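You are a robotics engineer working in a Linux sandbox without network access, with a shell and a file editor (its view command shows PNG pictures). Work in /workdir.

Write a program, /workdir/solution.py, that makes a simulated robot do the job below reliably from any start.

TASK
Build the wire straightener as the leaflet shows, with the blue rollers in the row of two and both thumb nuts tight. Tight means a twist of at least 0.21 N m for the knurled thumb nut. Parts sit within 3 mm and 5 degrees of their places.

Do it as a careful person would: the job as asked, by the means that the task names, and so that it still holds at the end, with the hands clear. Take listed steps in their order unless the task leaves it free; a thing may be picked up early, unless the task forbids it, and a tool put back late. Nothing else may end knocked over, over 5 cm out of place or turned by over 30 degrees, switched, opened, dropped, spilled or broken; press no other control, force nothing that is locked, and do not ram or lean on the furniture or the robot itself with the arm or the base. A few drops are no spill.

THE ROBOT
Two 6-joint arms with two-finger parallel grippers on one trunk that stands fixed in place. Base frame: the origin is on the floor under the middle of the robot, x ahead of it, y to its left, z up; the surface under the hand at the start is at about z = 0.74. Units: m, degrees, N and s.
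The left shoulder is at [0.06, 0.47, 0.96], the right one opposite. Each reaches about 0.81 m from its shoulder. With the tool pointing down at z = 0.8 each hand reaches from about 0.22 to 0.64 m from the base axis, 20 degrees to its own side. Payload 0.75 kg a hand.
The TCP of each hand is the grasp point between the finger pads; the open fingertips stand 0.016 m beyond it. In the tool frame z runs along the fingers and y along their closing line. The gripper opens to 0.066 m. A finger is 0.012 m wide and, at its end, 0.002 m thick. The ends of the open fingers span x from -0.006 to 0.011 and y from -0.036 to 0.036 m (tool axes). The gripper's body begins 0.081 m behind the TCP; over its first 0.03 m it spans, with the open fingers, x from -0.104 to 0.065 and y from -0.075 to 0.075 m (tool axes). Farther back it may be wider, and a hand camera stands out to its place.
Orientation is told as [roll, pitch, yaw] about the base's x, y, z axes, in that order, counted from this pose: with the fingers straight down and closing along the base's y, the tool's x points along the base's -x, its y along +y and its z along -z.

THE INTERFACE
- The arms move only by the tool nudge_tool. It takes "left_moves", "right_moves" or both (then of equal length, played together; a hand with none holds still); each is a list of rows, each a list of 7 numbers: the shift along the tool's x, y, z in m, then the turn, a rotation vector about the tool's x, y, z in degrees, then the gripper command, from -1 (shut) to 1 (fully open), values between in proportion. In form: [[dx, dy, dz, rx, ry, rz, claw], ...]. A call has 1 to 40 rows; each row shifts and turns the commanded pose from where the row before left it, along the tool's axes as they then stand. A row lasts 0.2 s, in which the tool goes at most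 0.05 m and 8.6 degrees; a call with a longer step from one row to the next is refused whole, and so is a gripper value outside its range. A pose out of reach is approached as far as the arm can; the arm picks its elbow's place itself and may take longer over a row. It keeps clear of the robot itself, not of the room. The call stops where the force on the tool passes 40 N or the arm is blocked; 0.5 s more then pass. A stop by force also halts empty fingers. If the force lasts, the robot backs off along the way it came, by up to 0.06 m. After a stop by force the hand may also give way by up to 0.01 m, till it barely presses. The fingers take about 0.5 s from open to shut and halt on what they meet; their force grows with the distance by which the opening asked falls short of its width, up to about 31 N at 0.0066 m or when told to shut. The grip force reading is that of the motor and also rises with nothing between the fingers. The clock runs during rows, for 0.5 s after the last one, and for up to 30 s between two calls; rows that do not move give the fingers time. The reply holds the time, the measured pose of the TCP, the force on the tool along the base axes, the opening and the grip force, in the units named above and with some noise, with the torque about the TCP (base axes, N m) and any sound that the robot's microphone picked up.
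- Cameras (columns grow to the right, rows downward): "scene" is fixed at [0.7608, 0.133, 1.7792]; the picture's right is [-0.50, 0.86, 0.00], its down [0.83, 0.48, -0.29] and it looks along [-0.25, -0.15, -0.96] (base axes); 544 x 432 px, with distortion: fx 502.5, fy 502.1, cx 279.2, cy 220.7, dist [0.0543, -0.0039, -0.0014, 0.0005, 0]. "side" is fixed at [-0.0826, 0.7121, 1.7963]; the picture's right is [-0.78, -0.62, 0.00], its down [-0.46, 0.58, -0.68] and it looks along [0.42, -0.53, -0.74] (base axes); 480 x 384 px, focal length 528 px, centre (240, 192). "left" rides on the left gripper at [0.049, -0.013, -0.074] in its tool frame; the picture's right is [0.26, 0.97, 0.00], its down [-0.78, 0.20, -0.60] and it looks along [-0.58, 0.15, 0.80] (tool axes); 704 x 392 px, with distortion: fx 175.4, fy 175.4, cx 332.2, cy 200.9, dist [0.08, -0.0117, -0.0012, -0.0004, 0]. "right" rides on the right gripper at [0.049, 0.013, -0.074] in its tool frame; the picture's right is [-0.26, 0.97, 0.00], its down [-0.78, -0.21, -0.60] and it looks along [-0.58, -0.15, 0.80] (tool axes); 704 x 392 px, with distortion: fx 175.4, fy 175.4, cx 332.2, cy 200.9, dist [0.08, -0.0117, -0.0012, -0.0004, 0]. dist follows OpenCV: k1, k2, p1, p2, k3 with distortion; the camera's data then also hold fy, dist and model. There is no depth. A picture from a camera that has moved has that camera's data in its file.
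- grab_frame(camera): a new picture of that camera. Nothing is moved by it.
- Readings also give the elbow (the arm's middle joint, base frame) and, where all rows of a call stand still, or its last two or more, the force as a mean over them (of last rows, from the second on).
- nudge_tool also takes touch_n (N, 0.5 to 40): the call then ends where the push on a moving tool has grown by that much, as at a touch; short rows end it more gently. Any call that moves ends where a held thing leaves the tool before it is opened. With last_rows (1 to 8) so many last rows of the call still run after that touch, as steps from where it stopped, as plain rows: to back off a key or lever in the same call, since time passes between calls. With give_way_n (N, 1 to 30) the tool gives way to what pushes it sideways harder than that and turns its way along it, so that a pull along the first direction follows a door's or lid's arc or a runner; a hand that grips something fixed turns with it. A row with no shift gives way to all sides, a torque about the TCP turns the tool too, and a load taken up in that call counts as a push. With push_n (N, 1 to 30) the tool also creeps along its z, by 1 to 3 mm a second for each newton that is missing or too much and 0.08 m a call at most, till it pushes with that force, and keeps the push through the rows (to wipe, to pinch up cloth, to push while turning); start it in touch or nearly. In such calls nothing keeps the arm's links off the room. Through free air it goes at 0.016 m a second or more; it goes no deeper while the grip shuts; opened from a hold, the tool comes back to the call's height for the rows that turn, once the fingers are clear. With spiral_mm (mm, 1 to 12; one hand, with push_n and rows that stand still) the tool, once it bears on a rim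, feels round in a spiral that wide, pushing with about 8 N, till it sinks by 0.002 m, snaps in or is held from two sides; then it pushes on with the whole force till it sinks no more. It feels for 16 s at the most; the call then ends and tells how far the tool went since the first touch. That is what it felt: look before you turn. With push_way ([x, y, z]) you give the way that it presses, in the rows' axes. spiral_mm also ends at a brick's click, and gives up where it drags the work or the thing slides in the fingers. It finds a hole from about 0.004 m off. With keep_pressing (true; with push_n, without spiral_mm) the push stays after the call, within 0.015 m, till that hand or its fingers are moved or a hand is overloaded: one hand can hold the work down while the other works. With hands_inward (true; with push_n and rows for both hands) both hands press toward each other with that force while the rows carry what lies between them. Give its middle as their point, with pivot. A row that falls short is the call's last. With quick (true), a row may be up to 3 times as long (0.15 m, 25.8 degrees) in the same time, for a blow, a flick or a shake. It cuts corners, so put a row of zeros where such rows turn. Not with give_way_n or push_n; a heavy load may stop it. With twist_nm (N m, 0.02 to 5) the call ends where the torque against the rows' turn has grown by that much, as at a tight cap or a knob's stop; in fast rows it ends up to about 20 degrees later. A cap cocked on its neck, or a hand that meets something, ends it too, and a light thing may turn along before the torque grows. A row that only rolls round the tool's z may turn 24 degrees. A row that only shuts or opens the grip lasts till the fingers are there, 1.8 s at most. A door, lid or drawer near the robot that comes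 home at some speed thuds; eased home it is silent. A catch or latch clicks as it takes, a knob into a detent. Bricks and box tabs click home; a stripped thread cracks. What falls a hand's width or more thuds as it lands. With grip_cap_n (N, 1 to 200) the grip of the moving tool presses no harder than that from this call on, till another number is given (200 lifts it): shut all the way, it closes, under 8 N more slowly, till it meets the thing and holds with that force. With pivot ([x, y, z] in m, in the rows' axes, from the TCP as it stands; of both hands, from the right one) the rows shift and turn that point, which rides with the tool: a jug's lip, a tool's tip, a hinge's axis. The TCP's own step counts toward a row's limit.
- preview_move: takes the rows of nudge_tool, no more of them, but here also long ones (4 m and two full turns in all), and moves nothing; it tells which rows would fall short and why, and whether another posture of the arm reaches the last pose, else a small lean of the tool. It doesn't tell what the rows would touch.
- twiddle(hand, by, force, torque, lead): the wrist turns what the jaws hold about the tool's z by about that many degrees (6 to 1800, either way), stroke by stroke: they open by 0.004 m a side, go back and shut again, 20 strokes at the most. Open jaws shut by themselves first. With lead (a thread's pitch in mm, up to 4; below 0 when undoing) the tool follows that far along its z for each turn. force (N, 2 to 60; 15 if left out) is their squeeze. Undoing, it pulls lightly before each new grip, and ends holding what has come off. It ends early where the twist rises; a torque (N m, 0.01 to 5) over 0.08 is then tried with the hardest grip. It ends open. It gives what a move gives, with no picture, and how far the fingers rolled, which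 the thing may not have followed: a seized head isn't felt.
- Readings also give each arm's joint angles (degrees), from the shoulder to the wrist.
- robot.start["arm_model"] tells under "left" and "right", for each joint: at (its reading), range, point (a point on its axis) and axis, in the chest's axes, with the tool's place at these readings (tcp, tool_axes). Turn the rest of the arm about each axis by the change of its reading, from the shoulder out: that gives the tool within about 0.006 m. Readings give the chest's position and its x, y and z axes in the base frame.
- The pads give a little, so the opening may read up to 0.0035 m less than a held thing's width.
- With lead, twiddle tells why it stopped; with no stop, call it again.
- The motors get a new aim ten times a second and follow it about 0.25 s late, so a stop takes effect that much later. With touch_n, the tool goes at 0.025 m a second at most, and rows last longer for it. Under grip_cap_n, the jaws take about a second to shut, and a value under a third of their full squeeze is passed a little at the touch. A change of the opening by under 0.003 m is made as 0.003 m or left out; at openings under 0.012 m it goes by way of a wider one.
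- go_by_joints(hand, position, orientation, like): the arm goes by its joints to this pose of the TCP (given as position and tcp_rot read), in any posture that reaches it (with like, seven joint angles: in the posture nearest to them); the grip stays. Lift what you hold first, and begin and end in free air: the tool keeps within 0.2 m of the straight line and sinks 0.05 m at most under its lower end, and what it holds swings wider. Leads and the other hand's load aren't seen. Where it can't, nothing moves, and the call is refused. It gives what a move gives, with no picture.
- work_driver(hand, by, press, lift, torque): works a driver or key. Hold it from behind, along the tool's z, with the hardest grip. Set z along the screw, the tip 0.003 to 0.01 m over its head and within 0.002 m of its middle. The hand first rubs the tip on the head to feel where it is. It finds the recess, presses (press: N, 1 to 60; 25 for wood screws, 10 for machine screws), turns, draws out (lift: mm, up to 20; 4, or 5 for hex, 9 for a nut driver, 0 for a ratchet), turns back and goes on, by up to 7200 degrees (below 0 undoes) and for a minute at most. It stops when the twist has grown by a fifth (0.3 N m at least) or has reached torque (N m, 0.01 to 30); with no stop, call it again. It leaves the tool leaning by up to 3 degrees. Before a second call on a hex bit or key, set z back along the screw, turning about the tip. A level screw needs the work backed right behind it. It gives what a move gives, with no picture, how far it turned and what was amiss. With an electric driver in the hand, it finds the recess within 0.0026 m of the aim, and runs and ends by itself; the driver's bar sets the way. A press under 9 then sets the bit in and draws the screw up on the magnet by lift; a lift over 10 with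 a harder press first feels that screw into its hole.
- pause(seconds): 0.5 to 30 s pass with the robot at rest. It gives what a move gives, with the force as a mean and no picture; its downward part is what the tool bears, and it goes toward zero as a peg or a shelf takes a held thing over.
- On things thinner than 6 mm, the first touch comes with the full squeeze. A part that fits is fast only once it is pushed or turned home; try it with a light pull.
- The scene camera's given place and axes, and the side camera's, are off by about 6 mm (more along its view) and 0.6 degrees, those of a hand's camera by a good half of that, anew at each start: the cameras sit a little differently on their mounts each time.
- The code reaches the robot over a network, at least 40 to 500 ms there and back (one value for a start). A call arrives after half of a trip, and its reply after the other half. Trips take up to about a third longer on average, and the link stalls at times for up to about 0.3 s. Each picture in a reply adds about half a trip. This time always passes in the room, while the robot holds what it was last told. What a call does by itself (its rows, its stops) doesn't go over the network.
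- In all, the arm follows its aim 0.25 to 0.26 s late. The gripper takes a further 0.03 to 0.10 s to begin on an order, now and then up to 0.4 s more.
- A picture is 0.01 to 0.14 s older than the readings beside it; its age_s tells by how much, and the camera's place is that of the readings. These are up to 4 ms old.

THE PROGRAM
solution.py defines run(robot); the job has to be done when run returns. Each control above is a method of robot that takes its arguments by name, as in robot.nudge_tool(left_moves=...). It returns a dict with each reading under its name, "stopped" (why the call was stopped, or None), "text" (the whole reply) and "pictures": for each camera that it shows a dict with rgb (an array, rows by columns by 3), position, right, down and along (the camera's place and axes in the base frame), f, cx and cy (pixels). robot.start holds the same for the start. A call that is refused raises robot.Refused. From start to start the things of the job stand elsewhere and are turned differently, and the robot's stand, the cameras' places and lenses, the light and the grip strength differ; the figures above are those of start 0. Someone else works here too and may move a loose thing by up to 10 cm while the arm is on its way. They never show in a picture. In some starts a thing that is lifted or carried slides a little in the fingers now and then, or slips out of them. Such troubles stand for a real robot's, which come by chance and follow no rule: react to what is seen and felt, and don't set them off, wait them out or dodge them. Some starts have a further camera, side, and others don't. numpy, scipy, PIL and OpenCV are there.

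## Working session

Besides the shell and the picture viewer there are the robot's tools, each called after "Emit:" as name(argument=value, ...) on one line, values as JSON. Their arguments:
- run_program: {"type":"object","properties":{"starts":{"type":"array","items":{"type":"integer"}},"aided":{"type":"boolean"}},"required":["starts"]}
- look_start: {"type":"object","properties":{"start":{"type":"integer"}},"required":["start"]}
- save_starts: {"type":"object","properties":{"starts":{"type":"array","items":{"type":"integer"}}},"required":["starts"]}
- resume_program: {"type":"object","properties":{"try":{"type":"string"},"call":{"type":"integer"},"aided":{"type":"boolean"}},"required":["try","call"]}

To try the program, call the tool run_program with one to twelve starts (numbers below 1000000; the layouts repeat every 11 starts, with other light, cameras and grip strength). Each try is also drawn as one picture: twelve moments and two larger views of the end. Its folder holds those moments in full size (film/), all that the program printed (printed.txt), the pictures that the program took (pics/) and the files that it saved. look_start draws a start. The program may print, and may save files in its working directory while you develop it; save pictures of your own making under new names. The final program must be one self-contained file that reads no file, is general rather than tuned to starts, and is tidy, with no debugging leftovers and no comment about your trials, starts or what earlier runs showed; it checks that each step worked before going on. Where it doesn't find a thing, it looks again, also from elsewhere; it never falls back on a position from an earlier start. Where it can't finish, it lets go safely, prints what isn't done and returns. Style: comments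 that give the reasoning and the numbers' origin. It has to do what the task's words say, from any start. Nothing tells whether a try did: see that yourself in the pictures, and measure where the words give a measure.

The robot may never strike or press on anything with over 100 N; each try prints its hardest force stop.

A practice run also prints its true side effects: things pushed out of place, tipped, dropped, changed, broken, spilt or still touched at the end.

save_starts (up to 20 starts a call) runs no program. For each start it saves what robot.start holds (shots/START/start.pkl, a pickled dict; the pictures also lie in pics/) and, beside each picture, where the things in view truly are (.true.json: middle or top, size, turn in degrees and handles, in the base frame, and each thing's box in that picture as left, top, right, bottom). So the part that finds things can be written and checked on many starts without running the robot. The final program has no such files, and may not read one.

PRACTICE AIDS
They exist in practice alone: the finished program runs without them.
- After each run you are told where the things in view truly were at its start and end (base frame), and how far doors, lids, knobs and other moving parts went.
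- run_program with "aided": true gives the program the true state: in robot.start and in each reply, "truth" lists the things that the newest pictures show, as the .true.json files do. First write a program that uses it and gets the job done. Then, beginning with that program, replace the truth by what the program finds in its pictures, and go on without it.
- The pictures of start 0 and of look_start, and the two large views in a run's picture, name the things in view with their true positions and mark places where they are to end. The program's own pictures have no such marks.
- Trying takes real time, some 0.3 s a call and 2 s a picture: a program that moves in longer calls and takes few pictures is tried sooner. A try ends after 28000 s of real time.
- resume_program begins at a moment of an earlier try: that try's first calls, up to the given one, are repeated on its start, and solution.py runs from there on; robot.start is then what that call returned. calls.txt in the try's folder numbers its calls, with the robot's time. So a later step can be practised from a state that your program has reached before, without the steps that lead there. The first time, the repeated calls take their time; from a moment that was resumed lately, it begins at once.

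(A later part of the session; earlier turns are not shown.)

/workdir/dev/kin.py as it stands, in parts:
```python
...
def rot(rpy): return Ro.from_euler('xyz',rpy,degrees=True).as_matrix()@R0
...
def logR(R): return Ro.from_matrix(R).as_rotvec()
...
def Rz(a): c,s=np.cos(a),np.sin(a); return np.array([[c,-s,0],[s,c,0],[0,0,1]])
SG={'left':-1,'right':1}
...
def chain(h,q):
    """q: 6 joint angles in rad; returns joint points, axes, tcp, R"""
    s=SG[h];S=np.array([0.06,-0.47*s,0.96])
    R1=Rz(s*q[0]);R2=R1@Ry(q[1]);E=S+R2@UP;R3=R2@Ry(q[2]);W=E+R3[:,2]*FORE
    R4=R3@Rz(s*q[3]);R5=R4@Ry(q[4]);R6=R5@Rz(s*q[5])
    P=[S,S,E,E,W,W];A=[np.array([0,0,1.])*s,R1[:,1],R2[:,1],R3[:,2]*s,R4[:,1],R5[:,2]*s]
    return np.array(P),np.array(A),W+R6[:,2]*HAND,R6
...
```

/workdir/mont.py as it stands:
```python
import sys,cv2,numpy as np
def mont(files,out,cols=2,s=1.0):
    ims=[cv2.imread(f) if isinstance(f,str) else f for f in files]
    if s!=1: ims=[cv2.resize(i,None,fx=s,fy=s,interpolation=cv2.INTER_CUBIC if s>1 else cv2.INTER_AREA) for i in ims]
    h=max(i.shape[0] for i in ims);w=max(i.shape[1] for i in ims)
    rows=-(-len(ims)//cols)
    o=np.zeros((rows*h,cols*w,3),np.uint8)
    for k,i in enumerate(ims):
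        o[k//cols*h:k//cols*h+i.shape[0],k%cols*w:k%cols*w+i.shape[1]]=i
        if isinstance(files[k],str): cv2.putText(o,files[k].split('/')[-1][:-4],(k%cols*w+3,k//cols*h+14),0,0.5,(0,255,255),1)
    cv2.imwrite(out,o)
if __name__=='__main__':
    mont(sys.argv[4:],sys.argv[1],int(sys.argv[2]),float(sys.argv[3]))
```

Emit:
run_program(starts=[0], aided=true)

```text
start 0: the program ran to its end; ended at 136 s after 110 calls; force stops 0; side effects: none; picture: runs/005_start0/film.png
truly, at the start (base frame, m): straightener base middle [0.504, -0.013, 0.77], turned -74.0 degrees; steel axle middle [0.576, 0.393, 0.762], turned -8.0 degrees; flanged bronze bush middle [0.444, 0.262, 0.768], turned 22.0 degrees; white guide roller middle [0.532, -0.225, 0.766], turned 158.0 degrees; steel axle middle [0.644, 0.267, 0.762], turned -125.0 degrees; flanged bronze bush middle [0.438, 0.371, 0.768], turned 150.0 degrees; white guide roller middle [0.432, -0.269, 0.766], turned -94.0 degrees; steel axle middle [0.641, 0.198, 0.762], turned 25.0 degrees; flanged bronze bush middle [0.587, 0.187, 0.768], turned 121.0 degrees; white guide roller middle [0.532, -0.365, 0.766], turned 53.0 degrees; steel axle middle [0.643, 0.39, 0.762], turned 133.0 degrees; flanged bronze bush middle [0.558, 0.144, 0.768], turned 68.0 degrees; blue guide roller middle [0.496, -0.293, 0.766], turned -153.0 degrees; steel axle middle [0.673, 0.157, 0.748], turned 78.0 degrees; flanged bronze bush middle [0.415, 0.199, 0.75], turned -53.0 degrees; blue guide roller middle [0.45, -0.191, 0.766], turned 46.0 degrees
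truly, at the end (base frame, m): straightener base middle [0.47, 0.001, 0.77], turned -57.0 degrees; steel axle middle [0.576, 0.393, 0.762], turned -8.0 degrees; flanged bronze bush middle [0.444, 0.262, 0.768], turned 22.0 degrees; white guide roller middle [0.532, -0.225, 0.766], turned 158.0 degrees; steel axle middle [0.644, 0.267, 0.762], turned -125.0 degrees; flanged bronze bush middle [0.438, 0.371, 0.768], turned 150.0 degrees; white guide roller middle [0.432, -0.269, 0.766], turned -94.0 degrees; steel axle middle [0.641, 0.198, 0.762], turned 25.0 degrees; flanged bronze bush middle [0.587, 0.187, 0.768], turned 121.0 degrees; white guide roller middle [0.532, -0.365, 0.766], turned 53.0 degrees; steel axle middle [0.643, 0.39, 0.762], turned 133.0 degrees; flanged bronze bush middle [0.558, 0.144, 0.768], turned 68.0 degrees; blue guide roller middle [0.496, -0.293, 0.766], turned -153.0 degrees; steel axle middle [0.673, 0.157, 0.748], turned 78.0 degrees; flanged bronze bush middle [0.415, 0.199, 0.75], turned -53.0 degrees; blue guide roller middle [0.45, -0.191, 0.766], turned 46.0 degrees
  0.1 -0.1  0.8 -0.3 -1.1] [1.4, 0.5, 0.9] 0.066 None 114.4 3.57 
l [477.8  78.3 836. ] [0.4 1.8 1.9] [-0.2 -0.1 -0.2  0.   0.8  0.2] [-2.6, 2.5, 0.1] 0.066 None 117.8 3.39 
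l [477.8  78.3 776. ] [ 4.3 -2.1  5.7] [-0.2  0.2 -1.5  0.   1.1  0.1] [-0.9, -0.4, 0.3] 0.066 None 120.0 1.3 
l [477.8  78.3 776. ] [ 2.  -4.2  4.7] [ 0.   0.3 -1.5  0.5  1.1 -0.5] [-1.0, -0.5, 5.0] 0.0147 None 122.2 2.29 
time_s: 122.2
left_position: [0.4798, 0.0741, 0.7807]
left_tcp_rot: [-0.3, -15.2, -43.3]
left_wrist_force: [-1.0, -0.5, 5.0]
left_mean force: [-0.61, -0.15, 3.23]
left_torque: [-0.09, 0.3, -0.01]
left_finger_gap: 0.0147
left_grip_force: 31.1
left_joint angles: [43.2, 47.7, 0.0, 71.1, 0.5, 46.1, -0.5]
left_elbow: [0.251, 0.2909, 1.1182]
right_position: [0.3001, -0.4501, 0.9998]
right_tcp_rot: [0.9, -0.2, 0.1]
right_wrist_force: [0.3, -0.8, -0.2]
right_mean force: [1.01, 0.3, 0.19]
right_torque: [-0.02, -0.02, -0.01]
right_finger_gap: 0.066
right_grip_force: 0.1
right_joint angles: [3.9, -21.2, 0.0, 123.1, 0.9, 78.0, 3.6]
right_elbow: [0.007, -0.474, 1.2609]
left joints allow a turn about the tool's z of: [170.0, -170.0]
chest position: [-0.0001, 0.0001, 0.9601]
chest axes: [[1.0, 0.0, 0.0001], [0.0, 1.0, 0.0], [-0.0001, 0.0, 1.0]]
l [457.8  78.3 776. ] [14.7 -2.2  5. ] [-0.9  0.6 -2.  -0.  -0.4 -0. ] [11.0, -8.8, 0.3] 0.0147 None 124.5 3.39 
[{'name': 'straightener base', 'centre': [0.5, -0.01, 0.77], 'size': [0.216, 0.076, 0.06], 'yaw': -72.0, 'tilt': 0, 'foot_top_z': [0.74, 0.8]}]
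l [437.8  78.3 776. ] [16.6 -0.   5.1] [-1.2  0.6 -1.9 -0.  -0.4 -0.4] [11.5, -7.7, 0.7] 0.0147 None 126.7 3.13 
[{'name': 'straightener base', 'centre': [0.491, -0.006, 0.77], 'size': [0.216, 0.076, 0.06], 'yaw': -67.0, 'tilt': 0, 'foot_top_z': [0.74, 0.8]}]
l [417.8  78.3 776. ] [19.2  1.7  5. ] [-1.6  0.6 -1.9 -0.2 -0.3 -0.4] [11.7, -6.7, 0.1] 0.0147 None 128.9 3.41 
[{'name': 'straightener base', 'centre': [0.481, -0.001, 0.77], 'size': [0.216, 0.076, 0.06], 'yaw': -63.0, 'tilt': 0, 'foot_top_z': [0.74, 0.8]}]
l [397.8  78.3 776. ] [18.7 -0.   5. ] [-1.5  0.6 -2.  -0.2 -0.3 -0.6] [11.1, -8.5, 0.1] 0.0147 None 131.1 3.26 
[{'name': 'straightener base', 'centre': [0.47, 0.001, 0.77], 'size': [0.216, 0.076, 0.06], 'yaw': -57.0, 'tilt': 0, 'foot_top_z': [0.74, 0.8]}]
l [397.8  78.3 776. ] [18.6  0.2  4.9] [-1.5  0.6 -1.9 -0.3 -0.3 -0.6] [-0.3, 0.2, 0.4] 0.066 None 134.2 2.74 
l [397.8  78.3 856. ] [  0.8   3.8 -11.8] [-0.4  1.4 -0.1  0.1  0.1 -0.3] [0.3, 0.2, -1.4] 0.066 None 135.5 1.12
```

```bash
cd /workdir; head -50 runs/005_start0/printed.txt | cut -c1-150 | awk 'NR%3==0'; python3 -c "
import pickle,cv2
from mont import mont
L=pickle.load(open('runs/005_start0/log.pkl','rb'))
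P=[l for l in L if l['kind']=='pic']
print(len(P),[p['tag'] for p in P][-9:])
mont([p['pic']['rgb'][...,::-1] for p in [P[3],P[12],P[30],P[40],P[-7],P[-6]]],'v/m.png',2)
"
```

```text
l [496.5 158.5 912.8] [-0.2 -0.4  0.3] [-0.1  0.2 -0.6  0.2  0.6 -0.2] [-3.7, 1.8, -0.3] 0.066 None 8.2 2.14 
l [472.3  65.3 903.6] [ 1.6 -1.  -1.4] [-0.1  0.7 -1.1  0.2  0.8  0.1] [2.5, -1.5, 0.1] 0.066 None 14.0 1.59 
l [502.7 -12.7 878.9] [ 0.6  0.7 -1.6] [-0.2  0.6 -0.9  0.2  0.9 -0.4] [-1.9, 2.3, -0.2] 0.066 None 20.1 1.51 
l [494.3 157.6 847.4] [-1.1 -1.1 -0.8] [ 0.1  0.1 -0.1  0.1  0.3  0.2] [-2.4, 1.2, 0.0] 0.066 None 25.9 1.04 
l [465.9 148.3 878.8] [ 2.7  1.1 -6.4] [-0.4  1.  -0.6  1.7  0.1 -1.6] [1.8, -1.7, -2.0] 0.066 None 32.6 1.8 
l [494.5  63.7 947.8] [-2.4 -0.8  1.9] [ 0.1 -0.  -0.3  0.4  0.8 -0.6] [-3.6, 2.1, -0.7] 0.066 None 38.6 1.32 
l [370.9 -49.2 921.2] [0.8 1.1 0.8] [-0.1  0.1 -0.2  0.2  0.4 -0.1] [-1.3, 3.2, 0.5] 0.066 None 47.4 2.77 
l [492.  205.6 845.1] [ 1.7 -0.6  5.4] [-0.1 -0.5 -0.2  0.5  0.1 -0.7] [-0.4, 1.3, 0.5] 0.066 None 57.0 2.72 
r [ 502.5 -190.9  913.1] [ 1.1 -1.1 -7.8] [-0.2  1.  -0.4  0.3  0.2  0. ] [1.8, 1.0, -0.6] 0.066 None 65.5 1.55 
r [475.8 -89.5 925.6] [ 0.4 -0.6  1.8] [-0.   0.1 -0.5 -0.   0.7 -0.3] [-1.9, -2.0, -0.6] 0.066 None 71.7 2.92 
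r [437.9 -61.3 882.1] [-0.8  2.8 -5.9] [ 0.3  0.9 -0.8 -1.9  0.3  1.7] [2.2, 1.9, -0.4] 0.066 None 77.9 2.43 
r [383.3 -66.3 898. ] [5.2 0.4 6.8] [-0.4 -0.3 -0.7  0.3  0.4 -0.7] [0.9, 0.8, 0.8] 0.066 None 84.2 1.57 
r [ 534.  -121.7  867.5] [ 0.7 -1.5  1. ] [-0.2  0.1 -0.6  0.2  0.7 -0.3] [-3.5, -2.9, -0.4] 0.066 None 90.8 1.82 
r [489.5  -5.5 855.7] [-1.5  1.3  0.6] [ 0.3  0.4 -0.9 -0.2  1.   0. ] [-2.6, -2.5, 0.1] 0.066 None 96.8 1.65 
r [ 590.  -177.9  862. ] [2.1 2.  4.8] [ 0.  -0.  -0.7  0.   0.3  0.2] [0.4, 0.3, 1.2] 0.066 None 104.1 2.32 
r [ 300. -450. 1000.] [ 1.7 -0.2  0.2] [-0.8  0.1 -0.1  0.8 -0.3 -1.1] [1.4, 0.5, 0.9] 0.066 None 114.4 3.57 
53 ['', 'stud', 'stud', 'stud', 'drag', 'drag', 'drag', 'drag', 'after']
```

View /workdir/v/m.png

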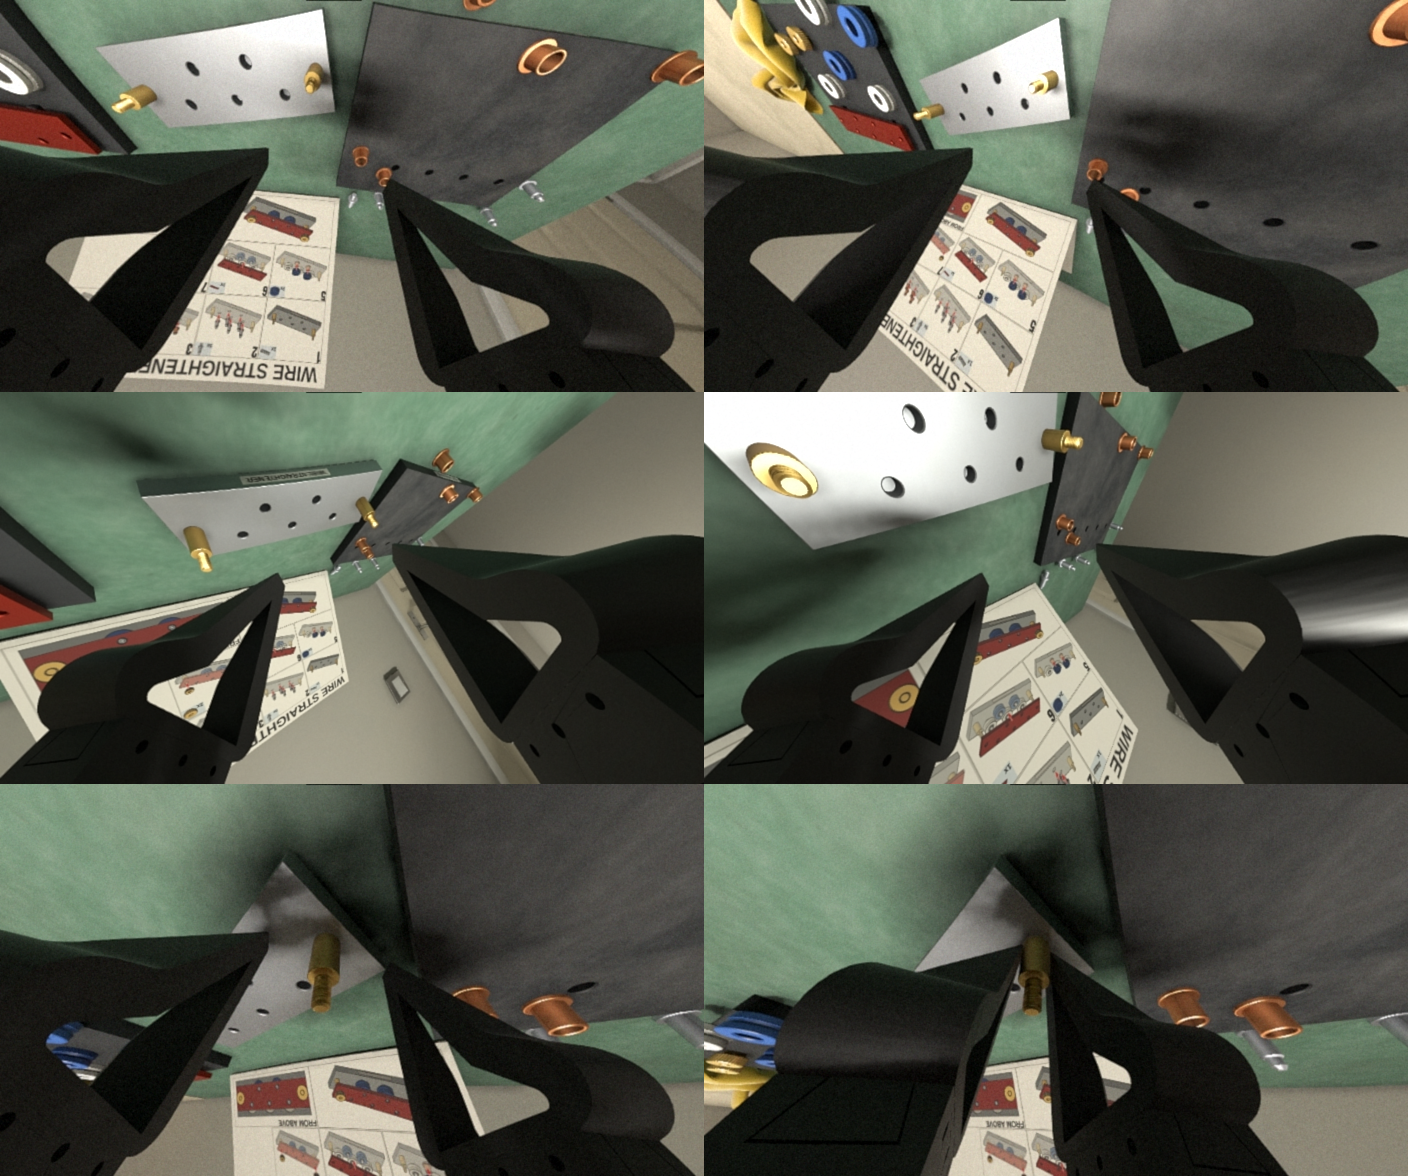

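```bash
cd /workdir; cat > dev/vis.py <<'EOF'
import numpy as np,cv2
from kin import *
class Cam:
    def __init__(s,pic,p=None,R=None):
        s.pic=pic;s.rgb=pic['rgb']
        s.p=np.array(pic['position'],float) if p is None else p
        if R is None:
            U,_,V=np.linalg.svd(np.array([pic['right'],pic['down'],pic['along']],float).T);R=U@V
        s.R=R
        s.f=np.array([pic['f'],pic.get('fy',pic['f'])]);s.c=np.array([pic['cx'],pic['cy']]);s.d=np.array(pic.get('dist',np.zeros(5)),float)
    def at(s,p,R): return Cam(s.pic,p,R)
    def dist(s,x):
        k1,k2,p1,p2,k3=s.d;a,b=x[...,0],x[...,1];r=np.minimum(a*a+b*b,5.5);g=1+r*(k1+r*(k2+r*k3))
        return np.stack([a*g+2*p1*a*b+p2*(r+2*a*a),b*g+p1*(r+2*b*b)+2*p2*a*b],-1)
    def px(s,X):
        x=(np.asarray(X)-s.p)@s.R
        return s.dist(x[...,:2]/np.maximum(x[...,2:],1e-3))*s.f+s.c
    def ray(s,u):
        t=(np.asarray(u,float)-s.c)/s.f;x=t.copy()
        for i in range(25): x+=.8*(t-s.dist(x))
        d=np.concatenate([x,np.ones_like(x[...,:1])],-1)@s.R.T
        return d/np.linalg.norm(d,axis=-1,keepdims=True)
    def on(s,u,z):
        d=s.ray(u);return s.p+d*((z-s.p[2])/d[...,2:])
def sample(im,u,mode=cv2.INTER_LINEAR):
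    u=np.asarray(u,np.float32);return cv2.remap(im,u[...,0],u[...,1],mode,borderMode=cv2.BORDER_CONSTANT)
def rect(c,O,ex,ey,w,h,res):
    a,b=np.meshgrid(np.arange(-w/2,w/2,res),np.arange(h/2,-h/2,-res))
    return sample(c.rgb,c.px(O+a[...,None]*np.array(ex)+b[...,None]*np.array(ey)),cv2.INTER_CUBIC)
EOF
cat > dev/t1.py <<'EOF'
import sys;sys.path.insert(0,'/workdir')
from vis import *
import pickle
from mont import mont
L=pickle.load(open('/workdir/runs/005_start0/log.pkl','rb'))
P=[l for l in L if l['kind']=='pic']
R=Rz(np.radians(-74))
o=[]
for p in P[1:45:3]:
    im=rect(Cam(p['pic']),np.array([.504,-.013,.756]),R[:,0],R[:,1],.32,.16,.001)[...,::-1].copy()
    cv2.rectangle(im,(160-108,80-38),(160+108,80+38),(0,0,255));o.append(im)
mont(o,'/workdir/v/m.png',4)
o=[]
for h in SG:
    a=np.zeros((392,704))
    for i in range(11):
        s=pickle.load(open(f'/workdir/shots/{i}/start.pkl','rb'));c=s['pictures'][h]
        C=Cam(c);Rt=rot(s[h+'_tcp_rot'])
        print(h,c['f'],c['fy'],c['cx'],c['cy'],c['dist'],np.round(Rt.T@(C.p-s[h+'_position'])*1e3,1),np.round(np.degrees(logR(Rt.T@C.R)),2),c['rgb'].shape)
EOF
cd dev; python3 t1.py
```

```text
left 175.4 175.4 332.2 200.9 [ 0.08   -0.0117 -0.0012 -0.0004  0.    ] [ 48.2 -12.8 -73.7] [-31.2  -23.93  72.41] (392, 704, 3)
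left 175.4 175.4 332.2 200.9 [ 0.08   -0.0117 -0.0012 -0.0004  0.    ] [ 48.6 -13.1 -73.9] [-31.15 -24.02  72.48] (392, 704, 3)
left 175.4 175.4 332.2 200.9 [ 0.08   -0.0117 -0.0012 -0.0004  0.    ] [ 48.6 -12.6 -74. ] [-31.15 -23.92  72.45] (392, 704, 3)
left 175.4 175.4 332.2 200.9 [ 0.08   -0.0117 -0.0012 -0.0004  0.    ] [ 48.8 -12.9 -73.7] [-31.17 -24.01  72.36] (392, 704, 3)
left 175.4 175.4 332.2 200.9 [ 0.08   -0.0117 -0.0012 -0.0004  0.    ] [ 48.4 -13.  -73.9] [-31.   -24.03  72.57] (392, 704, 3)
left 175.4 175.4 332.2 200.9 [ 0.08   -0.0117 -0.0012 -0.0004  0.    ] [ 48.5 -12.8 -73.8] [-31.16 -23.94  72.42] (392, 704, 3)
left 175.4 175.4 332.2 200.9 [ 0.08   -0.0117 -0.0012 -0.0004  0.    ] [ 49.  -12.7 -73.6] [-31.17 -23.98  72.38] (392, 704, 3)
left 175.4 175.4 332.2 200.9 [ 0.08   -0.0117 -0.0012 -0.0004  0.    ] [ 48.7 -12.5 -73.7] [-31.05 -24.07  72.63] (392, 704, 3)
left 175.4 175.4 332.2 200.9 [ 0.08   -0.0117 -0.0012 -0.0004  0.    ] [ 48.3 -12.8 -73.6] [-31.3  -23.99  72.48] (392, 704, 3)
left 175.4 175.4 332.2 200.9 [ 0.08   -0.0117 -0.0012 -0.0004  0.    ] [ 48.9 -13.2 -73.9] [-31.08 -23.94  72.46] (392, 704, 3)
left 175.4 175.4 332.2 200.9 [ 0.08   -0.0117 -0.0012 -0.0004  0.    ] [ 48.6 -12.5 -73.9] [-31.13 -23.95  72.28] (392, 704, 3)
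right 175.4 175.4 332.2 200.9 [ 0.08   -0.0117 -0.0012 -0.0004  0.    ] [ 48.2  13.  -73.3] [-25.72 -33.31 100.73] (392, 704, 3)
right 175.4 175.4 332.2 200.9 [ 0.08   -0.0117 -0.0012 -0.0004  0.    ] [ 48.9  12.5 -73.2] [-25.63 -33.29 100.85] (392, 704, 3)
right 175.4 175.4 332.2 200.9 [ 0.08   -0.0117 -0.0012 -0.0004  0.    ] [ 48.1  13.1 -73.4] [-25.68 -33.31 100.85] (392, 704, 3)
right 175.4 175.4 332.2 200.9 [ 0.08   -0.0117 -0.0012 -0.0004  0.    ] [ 49.1  13.3 -73.5] [-25.75 -33.44 100.69] (392, 704, 3)
right 175.4 175.4 332.2 200.9 [ 0.08   -0.0117 -0.0012 -0.0004  0.    ] [ 49.   12.4 -73.3] [-25.52 -33.45 100.87] (392, 704, 3)
right 175.4 175.4 332.2 200.9 [ 0.08   -0.0117 -0.0012 -0.0004  0.    ] [ 48.   13.5 -73.3] [-25.61 -33.33 100.77] (392, 704, 3)
right 175.4 175.4 332.2 200.9 [ 0.08   -0.0117 -0.0012 -0.0004  0.    ] [ 48.5  13.3 -73.6] [-25.63 -33.29 100.7 ] (392, 704, 3)
right 175.4 175.4 332.2 200.9 [ 0.08   -0.0117 -0.0012 -0.0004  0.    ] [ 48.7  13.5 -73. ] [-25.62 -33.49 100.91] (392, 704, 3)
right 175.4 175.4 332.2 200.9 [ 0.08   -0.0117 -0.0012 -0.0004  0.    ] [ 48.5  12.3 -73.6] [-25.77 -33.28 100.87] (392, 704, 3)
right 175.4 175.4 332.2 200.9 [ 0.08   -0.0117 -0.0012 -0.0004  0.    ] [ 49.1  12.6 -73.3] [-25.64 -33.35 100.77] (392, 704, 3)
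right 175.4 175.4 332.2 200.9 [ 0.08   -0.0117 -0.0012 -0.0004  0.    ] [ 48.5  13.5 -73.5] [-25.71 -33.37 100.73] (392, 704, 3)
```

View /workdir/v/m.png

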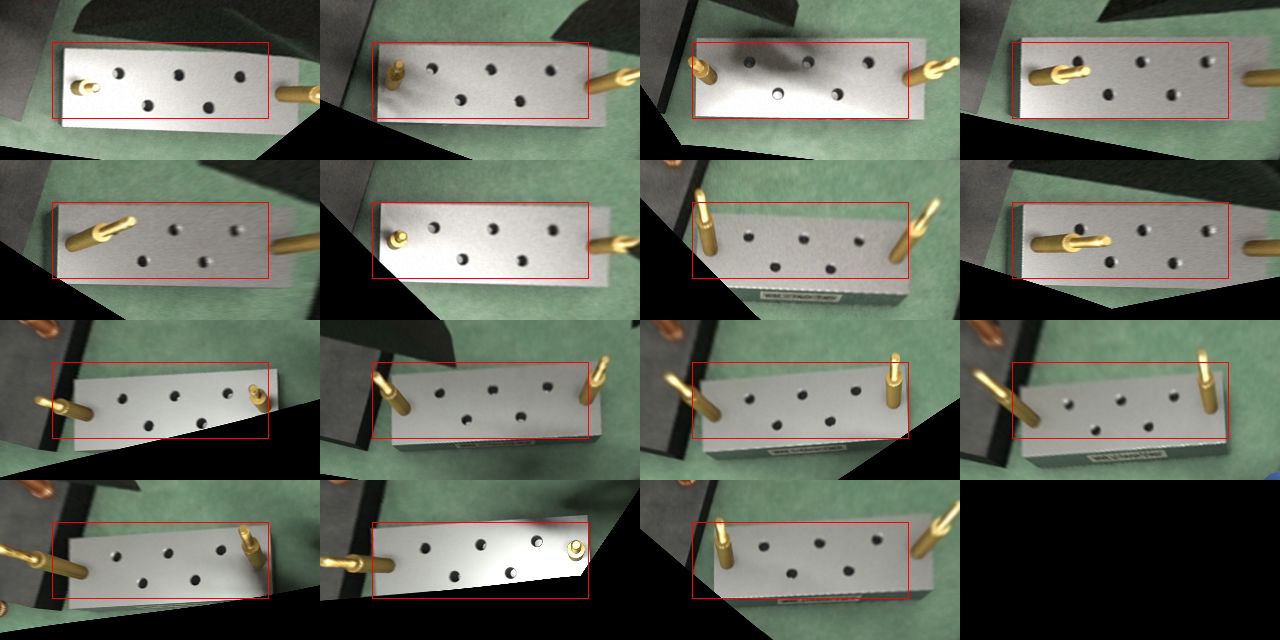

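```bash
cd /workdir/dev; cat >> vis.py <<'EOF'
def finger_mask(rgb):
    g=cv2.GaussianBlur(rgb.astype(np.float32).max(2),(0,0),1)
    return g
def edge_fit(F,model,x,W,spans,x0=None,ok=None,floor=4.,verbose=False):
    """model(x)->(u,v): edge points and points a little towards the darker side"""
    x=np.array(x,float);x0=x.copy() if x0 is None else x0;h,w=F.shape
    for L in spans:
        u,n=model(x)
        t=np.arange(-L-1,L+1.01,.5)
        U=u[:,None]+t[None,:,None]*n[:,None]
        pr=sample(F,U);g=(pr[:,:-2]-pr[:,2:]);t=t[1:-1]
        k=np.argmax(g*np.exp(-.5*(t/L)**2),1).clip(1,len(t)-2);i=np.arange(len(u))
        for _ in range(2):
            k=(k+(g[i,k+1]>g[i,k])-(g[i,k-1]>g[i,k])*1).clip(1,len(t)-2)
        a,b,c=g[i,k-1],g[i,k],g[i,k+1]
        d=t[k]+.25*(a-c)/np.minimum(a-2*b+c,-1e-6)
        good=(b>floor)&(b>=a)&(b>=c)&(U[:,[0,-1]].min((1,2))>1)&(U[:,[0,-1],0].max(1)<w-2)&(U[:,[0,-1],1].max(1)<h-2)
        if ok is not None: good&=sample(ok,u[:,None])[:,0]>.99
        d=np.where(good,d,0)
        J=np.stack([((model(x+e)[0]-u)*n).sum(1)/1e-5 for e in np.eye(len(x))*1e-5],1)
        dx=np.zeros(len(x));w0=good*np.minimum(b/(4*floor),1)
        for s in np.geomspace(L,max(L/4,.5),5):
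            r=d-J@dx;wt=w0/(1+(r/s)**2)**2
            H=J.T@(J*wt[:,None])/.5**2+W
            dx=np.linalg.solve(H,J.T@(wt*d)/.5**2-W@(x-x0))
        x=x+dx;r=d-J@dx
    return x,dict(r=r,good=good,u=u,n=n,H=H,d=d,inl=good&(abs(r)<.8))
def normals(c,X,T,N):
    u=c.px(X);t=c.px(X+T*1e-4)-u;n=np.stack([t[:,1],-t[:,0]],1);n/=np.linalg.norm(n,axis=1,keepdims=True)+1e-12
    return u,n*np.sign(((c.px(X+N*1e-4)-u)*n).sum(1))[:,None]
def rect_pts(a,b,z,step=.004):
    X=[];T=[];N=[]
    for s in (-1,1):
        for t in np.arange(-a+step/2,a,step): X.append([t,s*b,z]);T.append([1,0,0]);N.append([0,s,0])
        for t in np.arange(-b+step/2,b,step): X.append([s*a,t,z]);T.append([0,1,0]);N.append([s,0,0])
    return np.array([X,T,N],float)
def circ_pts(cx,cy,z,r,sign,n=16):
    a=np.arange(n)*2*np.pi/n;e=np.stack([np.cos(a),np.sin(a),0*a],1)
    return np.array([e*r+[cx,cy,z],np.cross([0,0,1],e),e*sign])
def base_feat(rgb):
    f=rgb.astype(np.float32);m=(f[...,0]+f[...,2])/2
    return cv2.GaussianBlur(m-1.0*(f[...,1]-m),(0,0),.7)
EOF
cat > t2.py <<'EOF'
import sys;sys.path.insert(0,'/workdir')
from vis import *
import pickle
from mont import mont
HO=[(-.056,.016),(0,.016),(.056,.016),(-.028,-.016),(.028,-.016)]
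def base_model(HO=HO,r=.0045,a=.108,b=.038): return np.concatenate([rect_pts(a,b,0)]+[circ_pts(x,y,0,r,-1) for x,y in HO],1)
def fit_base(c,B,Rb,M,h):
    F=base_feat(c.rgb);X,T,N=M[0]@Rb.T+B,M[1]@Rb.T,M[2]@Rb.T
    cam=lambda x:c.at(c.p+x[:3],rv(x[3:])@c.R)
    model=lambda x:normals(cam(x),X,T,N)
    ok=(cv2.erode(cv2.GaussianBlur(c.rgb.max(2),(0,0),1),np.ones((1,1)))>=0).astype(np.float32)
    G=cv2.GaussianBlur(np.sqrt(np.maximum(F,0)+10),(0,0),2);gx=cv2.Sobel(G,-1,1,0);gy=cv2.Sobel(G,-1,0,1)
    best=[]
    rng=np.random.default_rng(0)
    for k in range(1500):
        x=np.r_[rng.normal(0,.004,3),rng.normal(0,.05,3)];u,n=model(x)
        best.append((np.clip(-(sample(gx,u[None])[0]*n[:,0]+sample(gy,u[None])[0]*n[:,1]),-2,2).sum(),x))
    best.sort(key=lambda b:-b[0]);res=[]
    for _,x in best[:8]:
        x,i=edge_fit(F,model,x,np.diag([1/.03**2]*3+[1/.2**2]*3),[8,6,4,3,2,2],x0=np.zeros(6));res.append((i['inl'].sum(),x,i))
    n,x,i=max(res,key=lambda r:r[0]);return cam(x),x,i
if __name__=='__main__':
    L=pickle.load(open('/workdir/runs/005_start0/log.pkl','rb'))
    P=[l for l in L if l['kind']=='pic']
    R=Rz(np.radians(-74));B=np.array([.504,-.013,.756]);M=base_model();o=[];out=[]
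    for p in P[1:45]:
        c,x,i=fit_base(Cam(p['pic']),B,R,M,p['h'])
        print(p['h'],i['inl'].sum(),np.round(np.std(i['r'][i['inl']]),2),np.round(x[:3]*1e3,1),np.round(np.degrees(x[3:]),1))
        o.append(rect(c,B,R[:,0],R[:,1],.24,.1,.0002).astype(float));out.append((p,c.p,c.R,i))
    pickle.dump(out,open('cal0.pkl','wb'))
    cv2.imwrite('/workdir/v/m.png',np.median(o,0)[...,::-1])
EOF
time python3 t2.py
```

```text
left 166 0.23 [ 3.4 -0.5 -4.1] [2.5 0.3 1.7]
left 135 0.26 [-5.7  1.  -9.9] [ 2.1 -2.4  1.8]
left 194 0.26 [ 1.4 -0.4 -5.4] [ 1.8 -0.5  1.7]
left 187 0.27 [ 1.2 -0.8 -6.3] [ 1.5 -0.5  1.6]
left 129 0.24 [ 3.1  2.3 -5.1] [ 0.7 -0.6  2. ]
left 173 0.29 [ 3.1 -1.3 -5.4] [1.4 0.3 1.4]
left 179 0.27 [-0.6  0.2 -8.3] [1.5 0.4 1. ]
left 154 0.24 [ 0.1  0.2 -7.2] [1.7 0.  1.6]
left 173 0.29 [ 0.9 -1.9 -5.8] [1.4 0.9 0.7]
left 207 0.27 [ 1.1 -2.2 -4.1] [1.6 1.5 0.4]
left 190 0.25 [-0.3 -5.1 -2.8] [ 0.5  1.9 -0.8]
left 203 0.23 [ 1.9 -2.4 -5.1] [1.7 1.6 0.5]
left 192 0.27 [ 3.6 -1.9 -4.3] [0.9 0.1 1.2]
left 180 0.28 [ 4.6 -1.6 -3.5] [ 0.5 -0.4  1.3]
left 200 0.26 [ 1.1 -2.7 -4.9] [0.9 1.1 0.4]
left 181 0.21 [-0.6 -1.7 -6. ] [ 1.8 -0.1  1.5]
left 170 0.24 [-0.2  0.2 -7.7] [2.2 0.2 1.2]
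left 168 0.3 [ 3.7  3.3 -6.5] [ 0.6 -0.6  1.5]
left 172 0.33 [ 5.8 -1.5 -1.3] [ 0.1 -1.1  2.1]
left 201 0.25 [-1.1 -4.8 -4.1] [1.  1.3 0.2]
left 205 0.26 [-1.2 -5.8 -4. ] [0.7 1.4 0.2]
left 172 0.26 [ 2.7 -1.  -3.3] [1.5 0.6 1.1]
right 190 0.25 [-6.8  3.4 -0. ] [ 1.2 -1.8 -2.8]
right 202 0.29 [-8.1  3.8  1.4] [ 2.3 -1.8 -2. ]
right 136 0.3 [-8.1  1.1 -0.3] [ 2.7 -1.7 -2.1]
right 160 0.23 [-7.4  1.4  0.1] [ 2.4 -1.2 -2.4]
right 186 0.28 [-8.1  1.9 -1.6] [ 3.6 -1.4 -1. ]
right 179 0.29 [-8.4  3.5  0.6] [ 3.2 -1.  -1.4]
right 174 0.3 [-8.3  3.1 -0.1] [ 3.2 -1.  -1.5]
right 171 0.26 [-5.  -1.4  0.7] [ 1.  -0.4 -3.4]
right 176 0.3 [-5.4  0.9  2.1] [ 1.8 -0.5 -3. ]
right 202 0.31 [-6.4  3.9  3.5] [ 2.6 -0.1 -2.2]
right 180 0.31 [-13.4   4.8   1.9] [ 3.   2.1 -0. ]
right 203 0.3 [-5.9  1.2  3.1] [ 1.3 -0.8 -3.2]
right 183 0.29 [-7.2  1.7  0.7] [ 1.7 -1.5 -2.8]
right 187 0.26 [-8.3  2.7 -0.7] [ 2.  -2.  -2.3]
right 174 0.29 [-7.2  1.6  1.3] [ 1.6 -1.4 -2.9]
right 158 0.28 [-6.8  1.   0.5] [ 1.4 -1.  -3.2]
right 149 0.31 [-7.5  1.5  0.3] [ 2.5 -1.  -2.5]
right 111 0.27 [-5.7 -0.6 -1.5] [ 0.5  0.3 -3.5]
right 198 0.26 [-8.   1.4 -0.8] [ 1.4 -1.6 -3.1]
right 203 0.26 [-5.4 -2.5 -0.1] [ 0.2 -0.8 -3.5]
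right 189 0.32 [-10.5   6.7   1.4] [ 3.6 -0.4 -0.4]
right 206 0.3 [-10.    5.6   1.7] [ 3.3 -0.  -1.4][ WARN:0@21.206] global loadsave.cpp:1063 imwrite_ Unsupported depth image for selected encoder is fallbacked to CV_8U.

real	0m21.515s
user	0m18.807s
sys	0m2.327s
```

View /workdir/v/m.png

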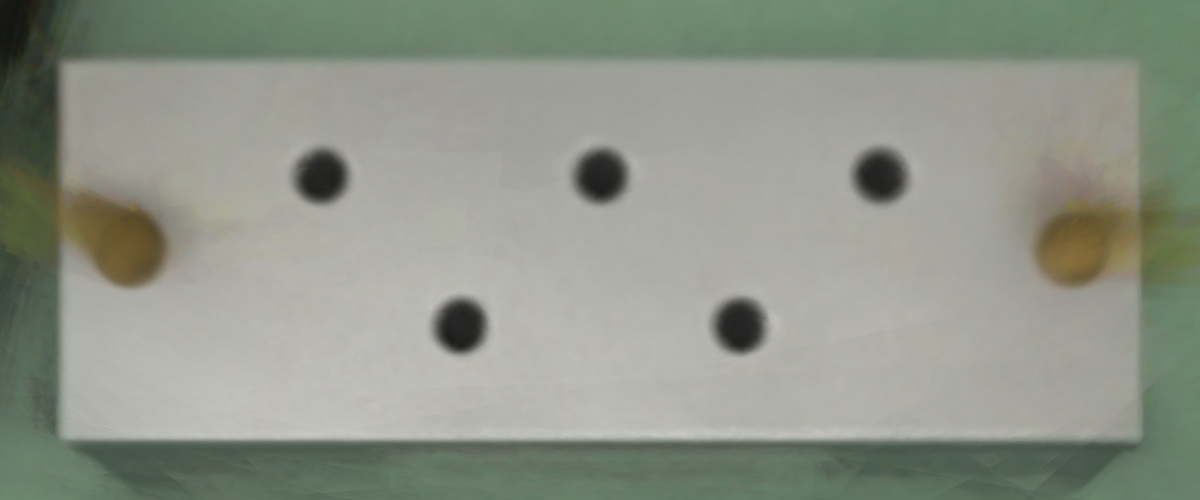

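```bash
cd /workdir/dev; sed -i 's/^HO=.*/HO=[(-.056,.015),(0,.015),(.056,.015),(-.028,-.015),(.028,-.015)]/; s/r=.0045/r=.0054/' t2.py; python3 t2.py 2>/dev/null | awk '{print $2,$3}' | tr '\n' ';'; cat > t3.py <<'EOF'
from vis import *
import pickle
from scipy.optimize import least_squares
np.set_printoptions(suppress=True,linewidth=200,precision=2)
D=pickle.load(open('cal0.pkl','rb'))
def lever(h,q):
    P,A,p,R=chain(h,q)
    m=[(1,(P[1]+P[2])/2,.8),(2,(P[2]+P[4])/2,.7),(5,P[4]+R[:,2]*.09-R[:,0]*.01,.8)]
    return np.array([sum(np.cross(c-P[j],[0,0,-9.8*w])@A[j] for k,c,w in m if k>=j) for j in range(6)])
def test(name,use):
  def res(x,full=False):
    out=[];Rb=Rz(x[0]);tb=x[1:4];B=np.array([.504,-.013,.756])
    for p,cp,cR,i in D:
        h=p['h'];y=x[4:][(h=='right')*30:][:30]*np.repeat(use,6)
        c=Cam(p['pic']);pt=np.array(p['r'][h+'_position']);Rt=rot(p['r'][h+'_tcp_rot']);q=q6(p['r'],h)
        t=lever(h,q);p0,R0_=fk(h,q);p1,R1=fk(h,q+y[:6]+y[6:12]*t+y[18:24]*np.tanh(t/.05));dR=R1@R0_.T
        P=p1+dR@(c.p-p0)+R1@y[12:15];R=rv(R1@y[15:18])@dR@c.R
        P=P+y[24:27]+np.cross(y[27:30],P-[.06,-.47*SG[h],.96]);R=rv(y[27:30])@R
        P=Rb@(P-B)+B+tb;R=Rb@R
        e=np.r_[P-cp,logR(R@cR.T)]
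        if full: out.append(e);continue
        C=np.linalg.inv(i['H'])*2+np.diag([.0002**2]*3+[.001**2]*3)
        out.append(np.linalg.cholesky(np.linalg.inv(C)).T@e)
    if full: return np.array(out)
    return np.r_[np.concatenate(out),x[:4]/[.01,.001,.001,.002],x[4:]/np.tile([.05]*6+[.03]*6+[.004]*3+[.01]*3+[.02]*6+[.01]*3+[.02]*3,2)]
  s=least_squares(res,np.zeros(64),loss='soft_l1',x_scale=.01,max_nfev=15)
  e=res(s.x,True);print(name,'cost',round(s.cost),'rms mm',e[:,:3].std(0)*1e3,'deg',np.degrees(e[:,3:].std(0)),'base',s.x[:4]*[57,1e3,1e3,1e3])
  for k in (0,30):
    y=s.x[4+k:34+k];print('  off',np.degrees(y[:6]),'flex',np.degrees(y[6:12]),'cam',y[12:15]*1e3,np.degrees(y[15:18]),'play',np.degrees(y[18:24]),'root',y[24:27]*1e3,np.degrees(y[27:30]))
test('off+cam',[1,0,1,0,0]);test('off+flex+cam',[1,1,1,0,0]);test('off+flex+cam+play',[1,1,1,1,0]);test('all',[1,1,1,1,1])
EOF
time python3 t3.py
```

```text
196 0.24;164 0.24;215 0.24;209 0.27;150 0.23;203 0.25;202 0.23;178 0.25;173 0.23;207 0.26;193 0.27;217 0.25;190 0.27;179 0.21;205 0.23;204 0.21;187 0.23;187 0.2;180 0.24;211 0.26;212 0.23;167 0.26;212 0.19;214 0.24;160 0.23;186 0.21;205 0.22;205 0.24;194 0.23;196 0.22;199 0.22;206 0.23;182 0.23;201 0.25;204 0.23;218 0.25;193 0.25;184 0.26;180 0.26;133 0.29;219 0.23;195 0.22;205 0.22;214 0.24;off+cam cost 69 rms mm [0.86 0.44 0.65] deg [0.11 0.25 0.06] base [-0.87 -4.07 -7.4  -0.77]
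  off [-0.39  0.2  -0.13 -1.51  1.23  1.21] flex [-0. -0. -0.  0.  0.  0.] cam [-1.66  0.7   2.92] [-0.33  0.1  -1.18] play [-0.  0.  0.  0. -0. -0.] root [-0.  0. -0.] [-0. -0. -0.]
  off [ 0.82  0.44 -0.5   0.21 -2.69  1.13] flex [-0. -0. -0. -0.  0.  0.] cam [ 1.78  0.08 -3.89] [0.1  0.25 1.1 ] play [0. 0. 0. 0. 0. 0.] root [0. 0. 0.] [0. 0. 0.]
off+flex+cam cost 182 rms mm [1.09 0.91 1.07] deg [0.24 0.29 0.18] base [-0.47 -5.17 -3.1  -2.63]
  off [-0.22  0.04 -0.08 -1.48  1.21  1.05] flex [-0.    0.02 -0.15 -0.01  0.34  0.01] cam [-3.29 -0.36  4.38] [-0.48  0.35 -1.03] play [-0. -0. -0. -0. -0. -0.] root [-0. -0. -0.] [ 0. -0.  0.]
  off [ 0.28  0.27  0.04  0.39 -1.99  1.01] flex [ 0.    0.02 -0.22  0.28 -0.29  0.01] cam [ 3.72  1.37 -4.92] [ 0.16 -0.28  0.99] play [0. 0. 0. 0. 0. 0.] root [0. 0. 0.] [0. 0. 0.]
off+flex+cam+play cost 200 rms mm [1.21 0.73 1.14] deg [0.2  0.31 0.15] base [-0.38 -6.96 -3.03  0.61]
  off [-0.35  0.13 -0.04 -1.53  0.93  0.98] flex [ 0.    0.01 -0.19 -0.04  0.29  0.  ] cam [-3.19 -1.03  6.68] [-0.59  0.38 -0.96] play [-0.    0.13 -0.04  0.12  0.31  0.04] root [0. 0. 0.] [ 0.  0. -0.]
  off [ 0.24  0.17  0.06  0.26 -1.34  1.06] flex [-0.   -0.   -0.08  0.12 -0.22  0.01] cam [ 2.77  1.28 -2.66] [ 0.12 -0.21  1.04] play [ 0.    0.17  0.06  0.1  -1.27  0.15] root [0. 0. 0.] [0. 0. 0.]
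all cost 155 rms mm [1.03 0.77 0.79] deg [0.19 0.25 0.16] base [-0.21 -3.93 -0.43  0.22]
  off [-0.11  0.08  0.02 -1.45  0.93  0.96] flex [ 0.    0.01 -0.06  0.02  0.17 -0.  ] cam [-1.31  0.75  5.94] [-0.3   0.06 -0.95] play [ 0.    0.08  0.02  0.07  0.15 -0.03] root [ 0.55 -4.35  2.31] [ 0.1  -0.01  0.11]
  off [-0.16  0.06 -0.01  0.28 -1.22  0.92] flex [ 0.   -0.01 -0.12  0.04 -0.19  0.01] cam [ 1.9   0.21 -4.94] [ 0.07 -0.06  0.9 ] play [ 0.    0.06 -0.01  0.03 -1.13  0.15] root [-7.57  2.54 -2.39] [-0.21  0.2  -0.16]
real	1m14.700s
user	1m14.942s
sys	0m0.166s
```

```bash
cd /workdir/dev; cat > t3.py <<'EOF'
from vis import *
import pickle,sys
np.set_printoptions(suppress=True,linewidth=200,precision=2)
D=pickle.load(open(sys.argv[1],'rb'))
def lever(h,q):
    P,A,p,R=chain(h,q)
    m=[(1,(P[1]+P[2])/2,.8),(2,(P[2]+P[4])/2,.7),(5,P[4]+R[:,2]*.09-R[:,0]*.01,.8)]
    return np.array([sum(np.cross(c-P[j],[0,0,-9.8*w])@A[j] for k,c,w in m if k>=j) for j in range(6)])
B=np.array([.504,-.013,.756]);rows=[]
def tw(a,o,P): return np.r_[np.cross(a,P-o),a]
for p,cp,cR,i in D:
    h=p['h'];c=Cam(p['pic']);q=q6(p['r'],h);P,A,pt,Rt=chain(h,q);t=lever(h,q)
    J=np.array([tw(A[j],P[j],cp) for j in range(6)]).T
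    Jc=np.zeros((6,6));Jc[:3,:3]=Rt;Jc[3:,3:]=Rt
    Jr=np.c_[np.eye(6)[:,:3],np.array([tw(a,P[0],cp) for a in np.eye(3)]).T]
    Jb=np.c_[tw(np.array([0,0,1.]),B,cp),np.eye(6)[:,:3]]
    M=np.zeros((6,76));M[:,:4]=Jb;k=4+36*(h=='right')
    M[:,k:k+36]=np.c_[J,J*t,Jc,J*np.tanh(t/.05),Jr,J*(q-np.array([.7,.7,1.2,0,1,0]))]
    e=np.r_[cp-c.p,logR(cR@c.R.T)];C=np.linalg.inv(i['H'])*1+np.diag([.0002**2]*3+[.001**2]*3)
    rows.append((M,e,np.linalg.cholesky(np.linalg.inv(C)).T,h,q,t,J))
def test(name,use):
    sd=np.r_[.006,.0005,.0005,.002,np.tile(np.array([.05]*6+[.03]*6+[.004]*3+[.006]*3+[.02]*6+[.01]*3+[.02]*3+[.03]*6)*(np.repeat(use,6)+1e-6),2)]
    A=np.vstack([w@M for M,e,w,*_ in rows]+[np.diag(1/sd)]);b=np.r_[np.concatenate([w@e for M,e,w,*_ in rows]),np.zeros(76)]
    x=np.linalg.lstsq(A,b,rcond=None)[0];e=np.array([e-M@x for M,e,*_ in rows])
    print(name,'chi2',round(((A@x-b)**2).sum()),'rms mm',e[:,:3].std(0)*1e3,'deg',np.degrees(e[:,3:].std(0)),'base',x[:4]*[57,1e3,1e3,1e3])
    for k in (0,36):
        y=x[4+k:40+k];s=['off',np.degrees(y[:6]),'cam',y[12:15]*1e3,np.degrees(y[15:18])]
        for n,j in (('flex',1),('play',3),('root',4),('gain',5)):
            if use[j]: s+=[n,np.degrees(y[6*j:6*j+6])]
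        print('  ',*s)
    return e
test('off',[1,0,1,0,0,0]);test('flex',[1,1,1,0,0,0]);test('play',[1,0,1,1,0,0]);test('root',[1,0,1,0,1,0]);test('gain',[1,0,1,0,0,1]);e=test('all',[1,1,1,1,1,1])
EOF
time python3 t3.py cal0.pkl
```

```text
off chi2 478 rms mm [0.8  0.52 0.64] deg [0.11 0.25 0.05] base [-0.78 -3.48 -5.82  0.79]
   off [-0.29  0.43 -0.31 -1.51  1.18  2.28] cam [-1.26  1.27  3.31] [-0.34  0.05 -0.13]
   off [ 0.73  0.35 -0.22  0.18 -2.79  1.85] cam [ 3.   -0.63 -3.48] [-0.04  0.2   0.42]
flex chi2 385 rms mm [0.76 0.65 0.75] deg [0.12 0.24 0.06] base [-0.63 -2.62 -4.42  2.61]
   off [-0.16  0.63  0.07 -1.49  1.14  2.3 ] cam [-1.19  1.27  4.19] [-0.32 -0.03 -0.08] flex [ 0.   -0.01 -0.14  0.28  0.26 -0.89]
   off [ 0.67  0.26 -0.84  0.13 -2.71  2.04] cam [ 3.71 -0.34 -2.32] [-0.09 -0.03  0.35] flex [ 0.   -0.02  0.32  0.7  -0.65 -0.67]
play chi2 454 rms mm [0.79 0.57 0.65] deg [0.12 0.24 0.05] base [-0.75 -3.13 -5.58  1.65]
   off [-0.26  0.4  -0.25 -1.51  1.16  2.29] cam [-1.05  1.24  3.75] [-0.34 -0.   -0.12] play [ 0.    0.06 -0.04  0.04  0.01 -0.06]
   off [ 0.72  0.31 -0.13  0.16 -2.1   1.9 ] cam [ 3.4  -0.42 -3.18] [-0.05  0.12  0.41] play [ 0.    0.05 -0.02  0.05 -0.71 -0.07]
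root chi2 154 rms mm [0.72 0.39 0.5 ] deg [0.09 0.19 0.05] base [-0.1  -0.02 -0.01  0.11]
   off [ 0.26 -0.27 -0.09 -1.5   1.3   2.28] cam [-1.03  1.84  2.6 ] [-0.26 -0.01 -0.06] root [ 0.14 -0.16 -0.05  0.38  0.25 -0.04]
   off [-0.07 -0.29 -0.28  0.24 -2.79  2.05] cam [ 2.64 -0.89 -2.07] [-0.12  0.1   0.12] root [-0.6  -0.03  0.2  -0.65  0.57 -0.01]
gain chi2 328 rms mm [0.8  0.63 0.72] deg [0.13 0.26 0.06] base [-0.54 -2.55 -3.03  2.03]
   off [-0.05  0.75 -0.68 -1.47  1.19  2.31] cam [-1.43  1.27  3.61] [-0.39  0.08 -0.06] gain [-0.13  0.1   0.18 -0.03 -0.06  0.  ]
   off [ 0.57 -0.01  0.41  0.15 -2.76  2.18] cam [ 3.9  -0.45 -2.49] [-0.06 -0.06  0.21] gain [ 0.23 -0.05 -0.17 -0.28  0.14  0.07]
all chi2 103 rms mm [0.63 0.36 0.47] deg [0.08 0.18 0.04] base [-0.1  -0.03 -0.01  0.2 ]
   off [ 0.25 -0.78 -0.66 -1.49  1.4   2.28] cam [-0.97  1.71  2.49] [-0.29 -0.   -0.04] flex [ 0.    0.07  0.09 -0.37 -0.   -0.01] play [ 0.   -0.13 -0.11  0.03 -0.05  0.05] root [ 0.09 -0.12 -0.01  0.66  0.58 -0.04] gain [-0.15 -0.07  0.25 -0.02  0.05 -0.05]
   off [-0.09  1.09 -0.86  0.28 -2.86  1.98] cam [ 2.47 -0.84 -2.08] [-0.1   0.06  0.12] flex [ 0.   -0.15  0.11  0.07  0.05  0.04] play [ 0.    0.17 -0.14 -0.04  0.   -0.06] root [-0.68 -0.07  0.29 -0.64  0.58 -0.01] gain [-0.2   0.43  0.02 -0.05  0.02  0.02]
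real	0m0.583s
user	0m0.652s
sys	0m0.080s
```

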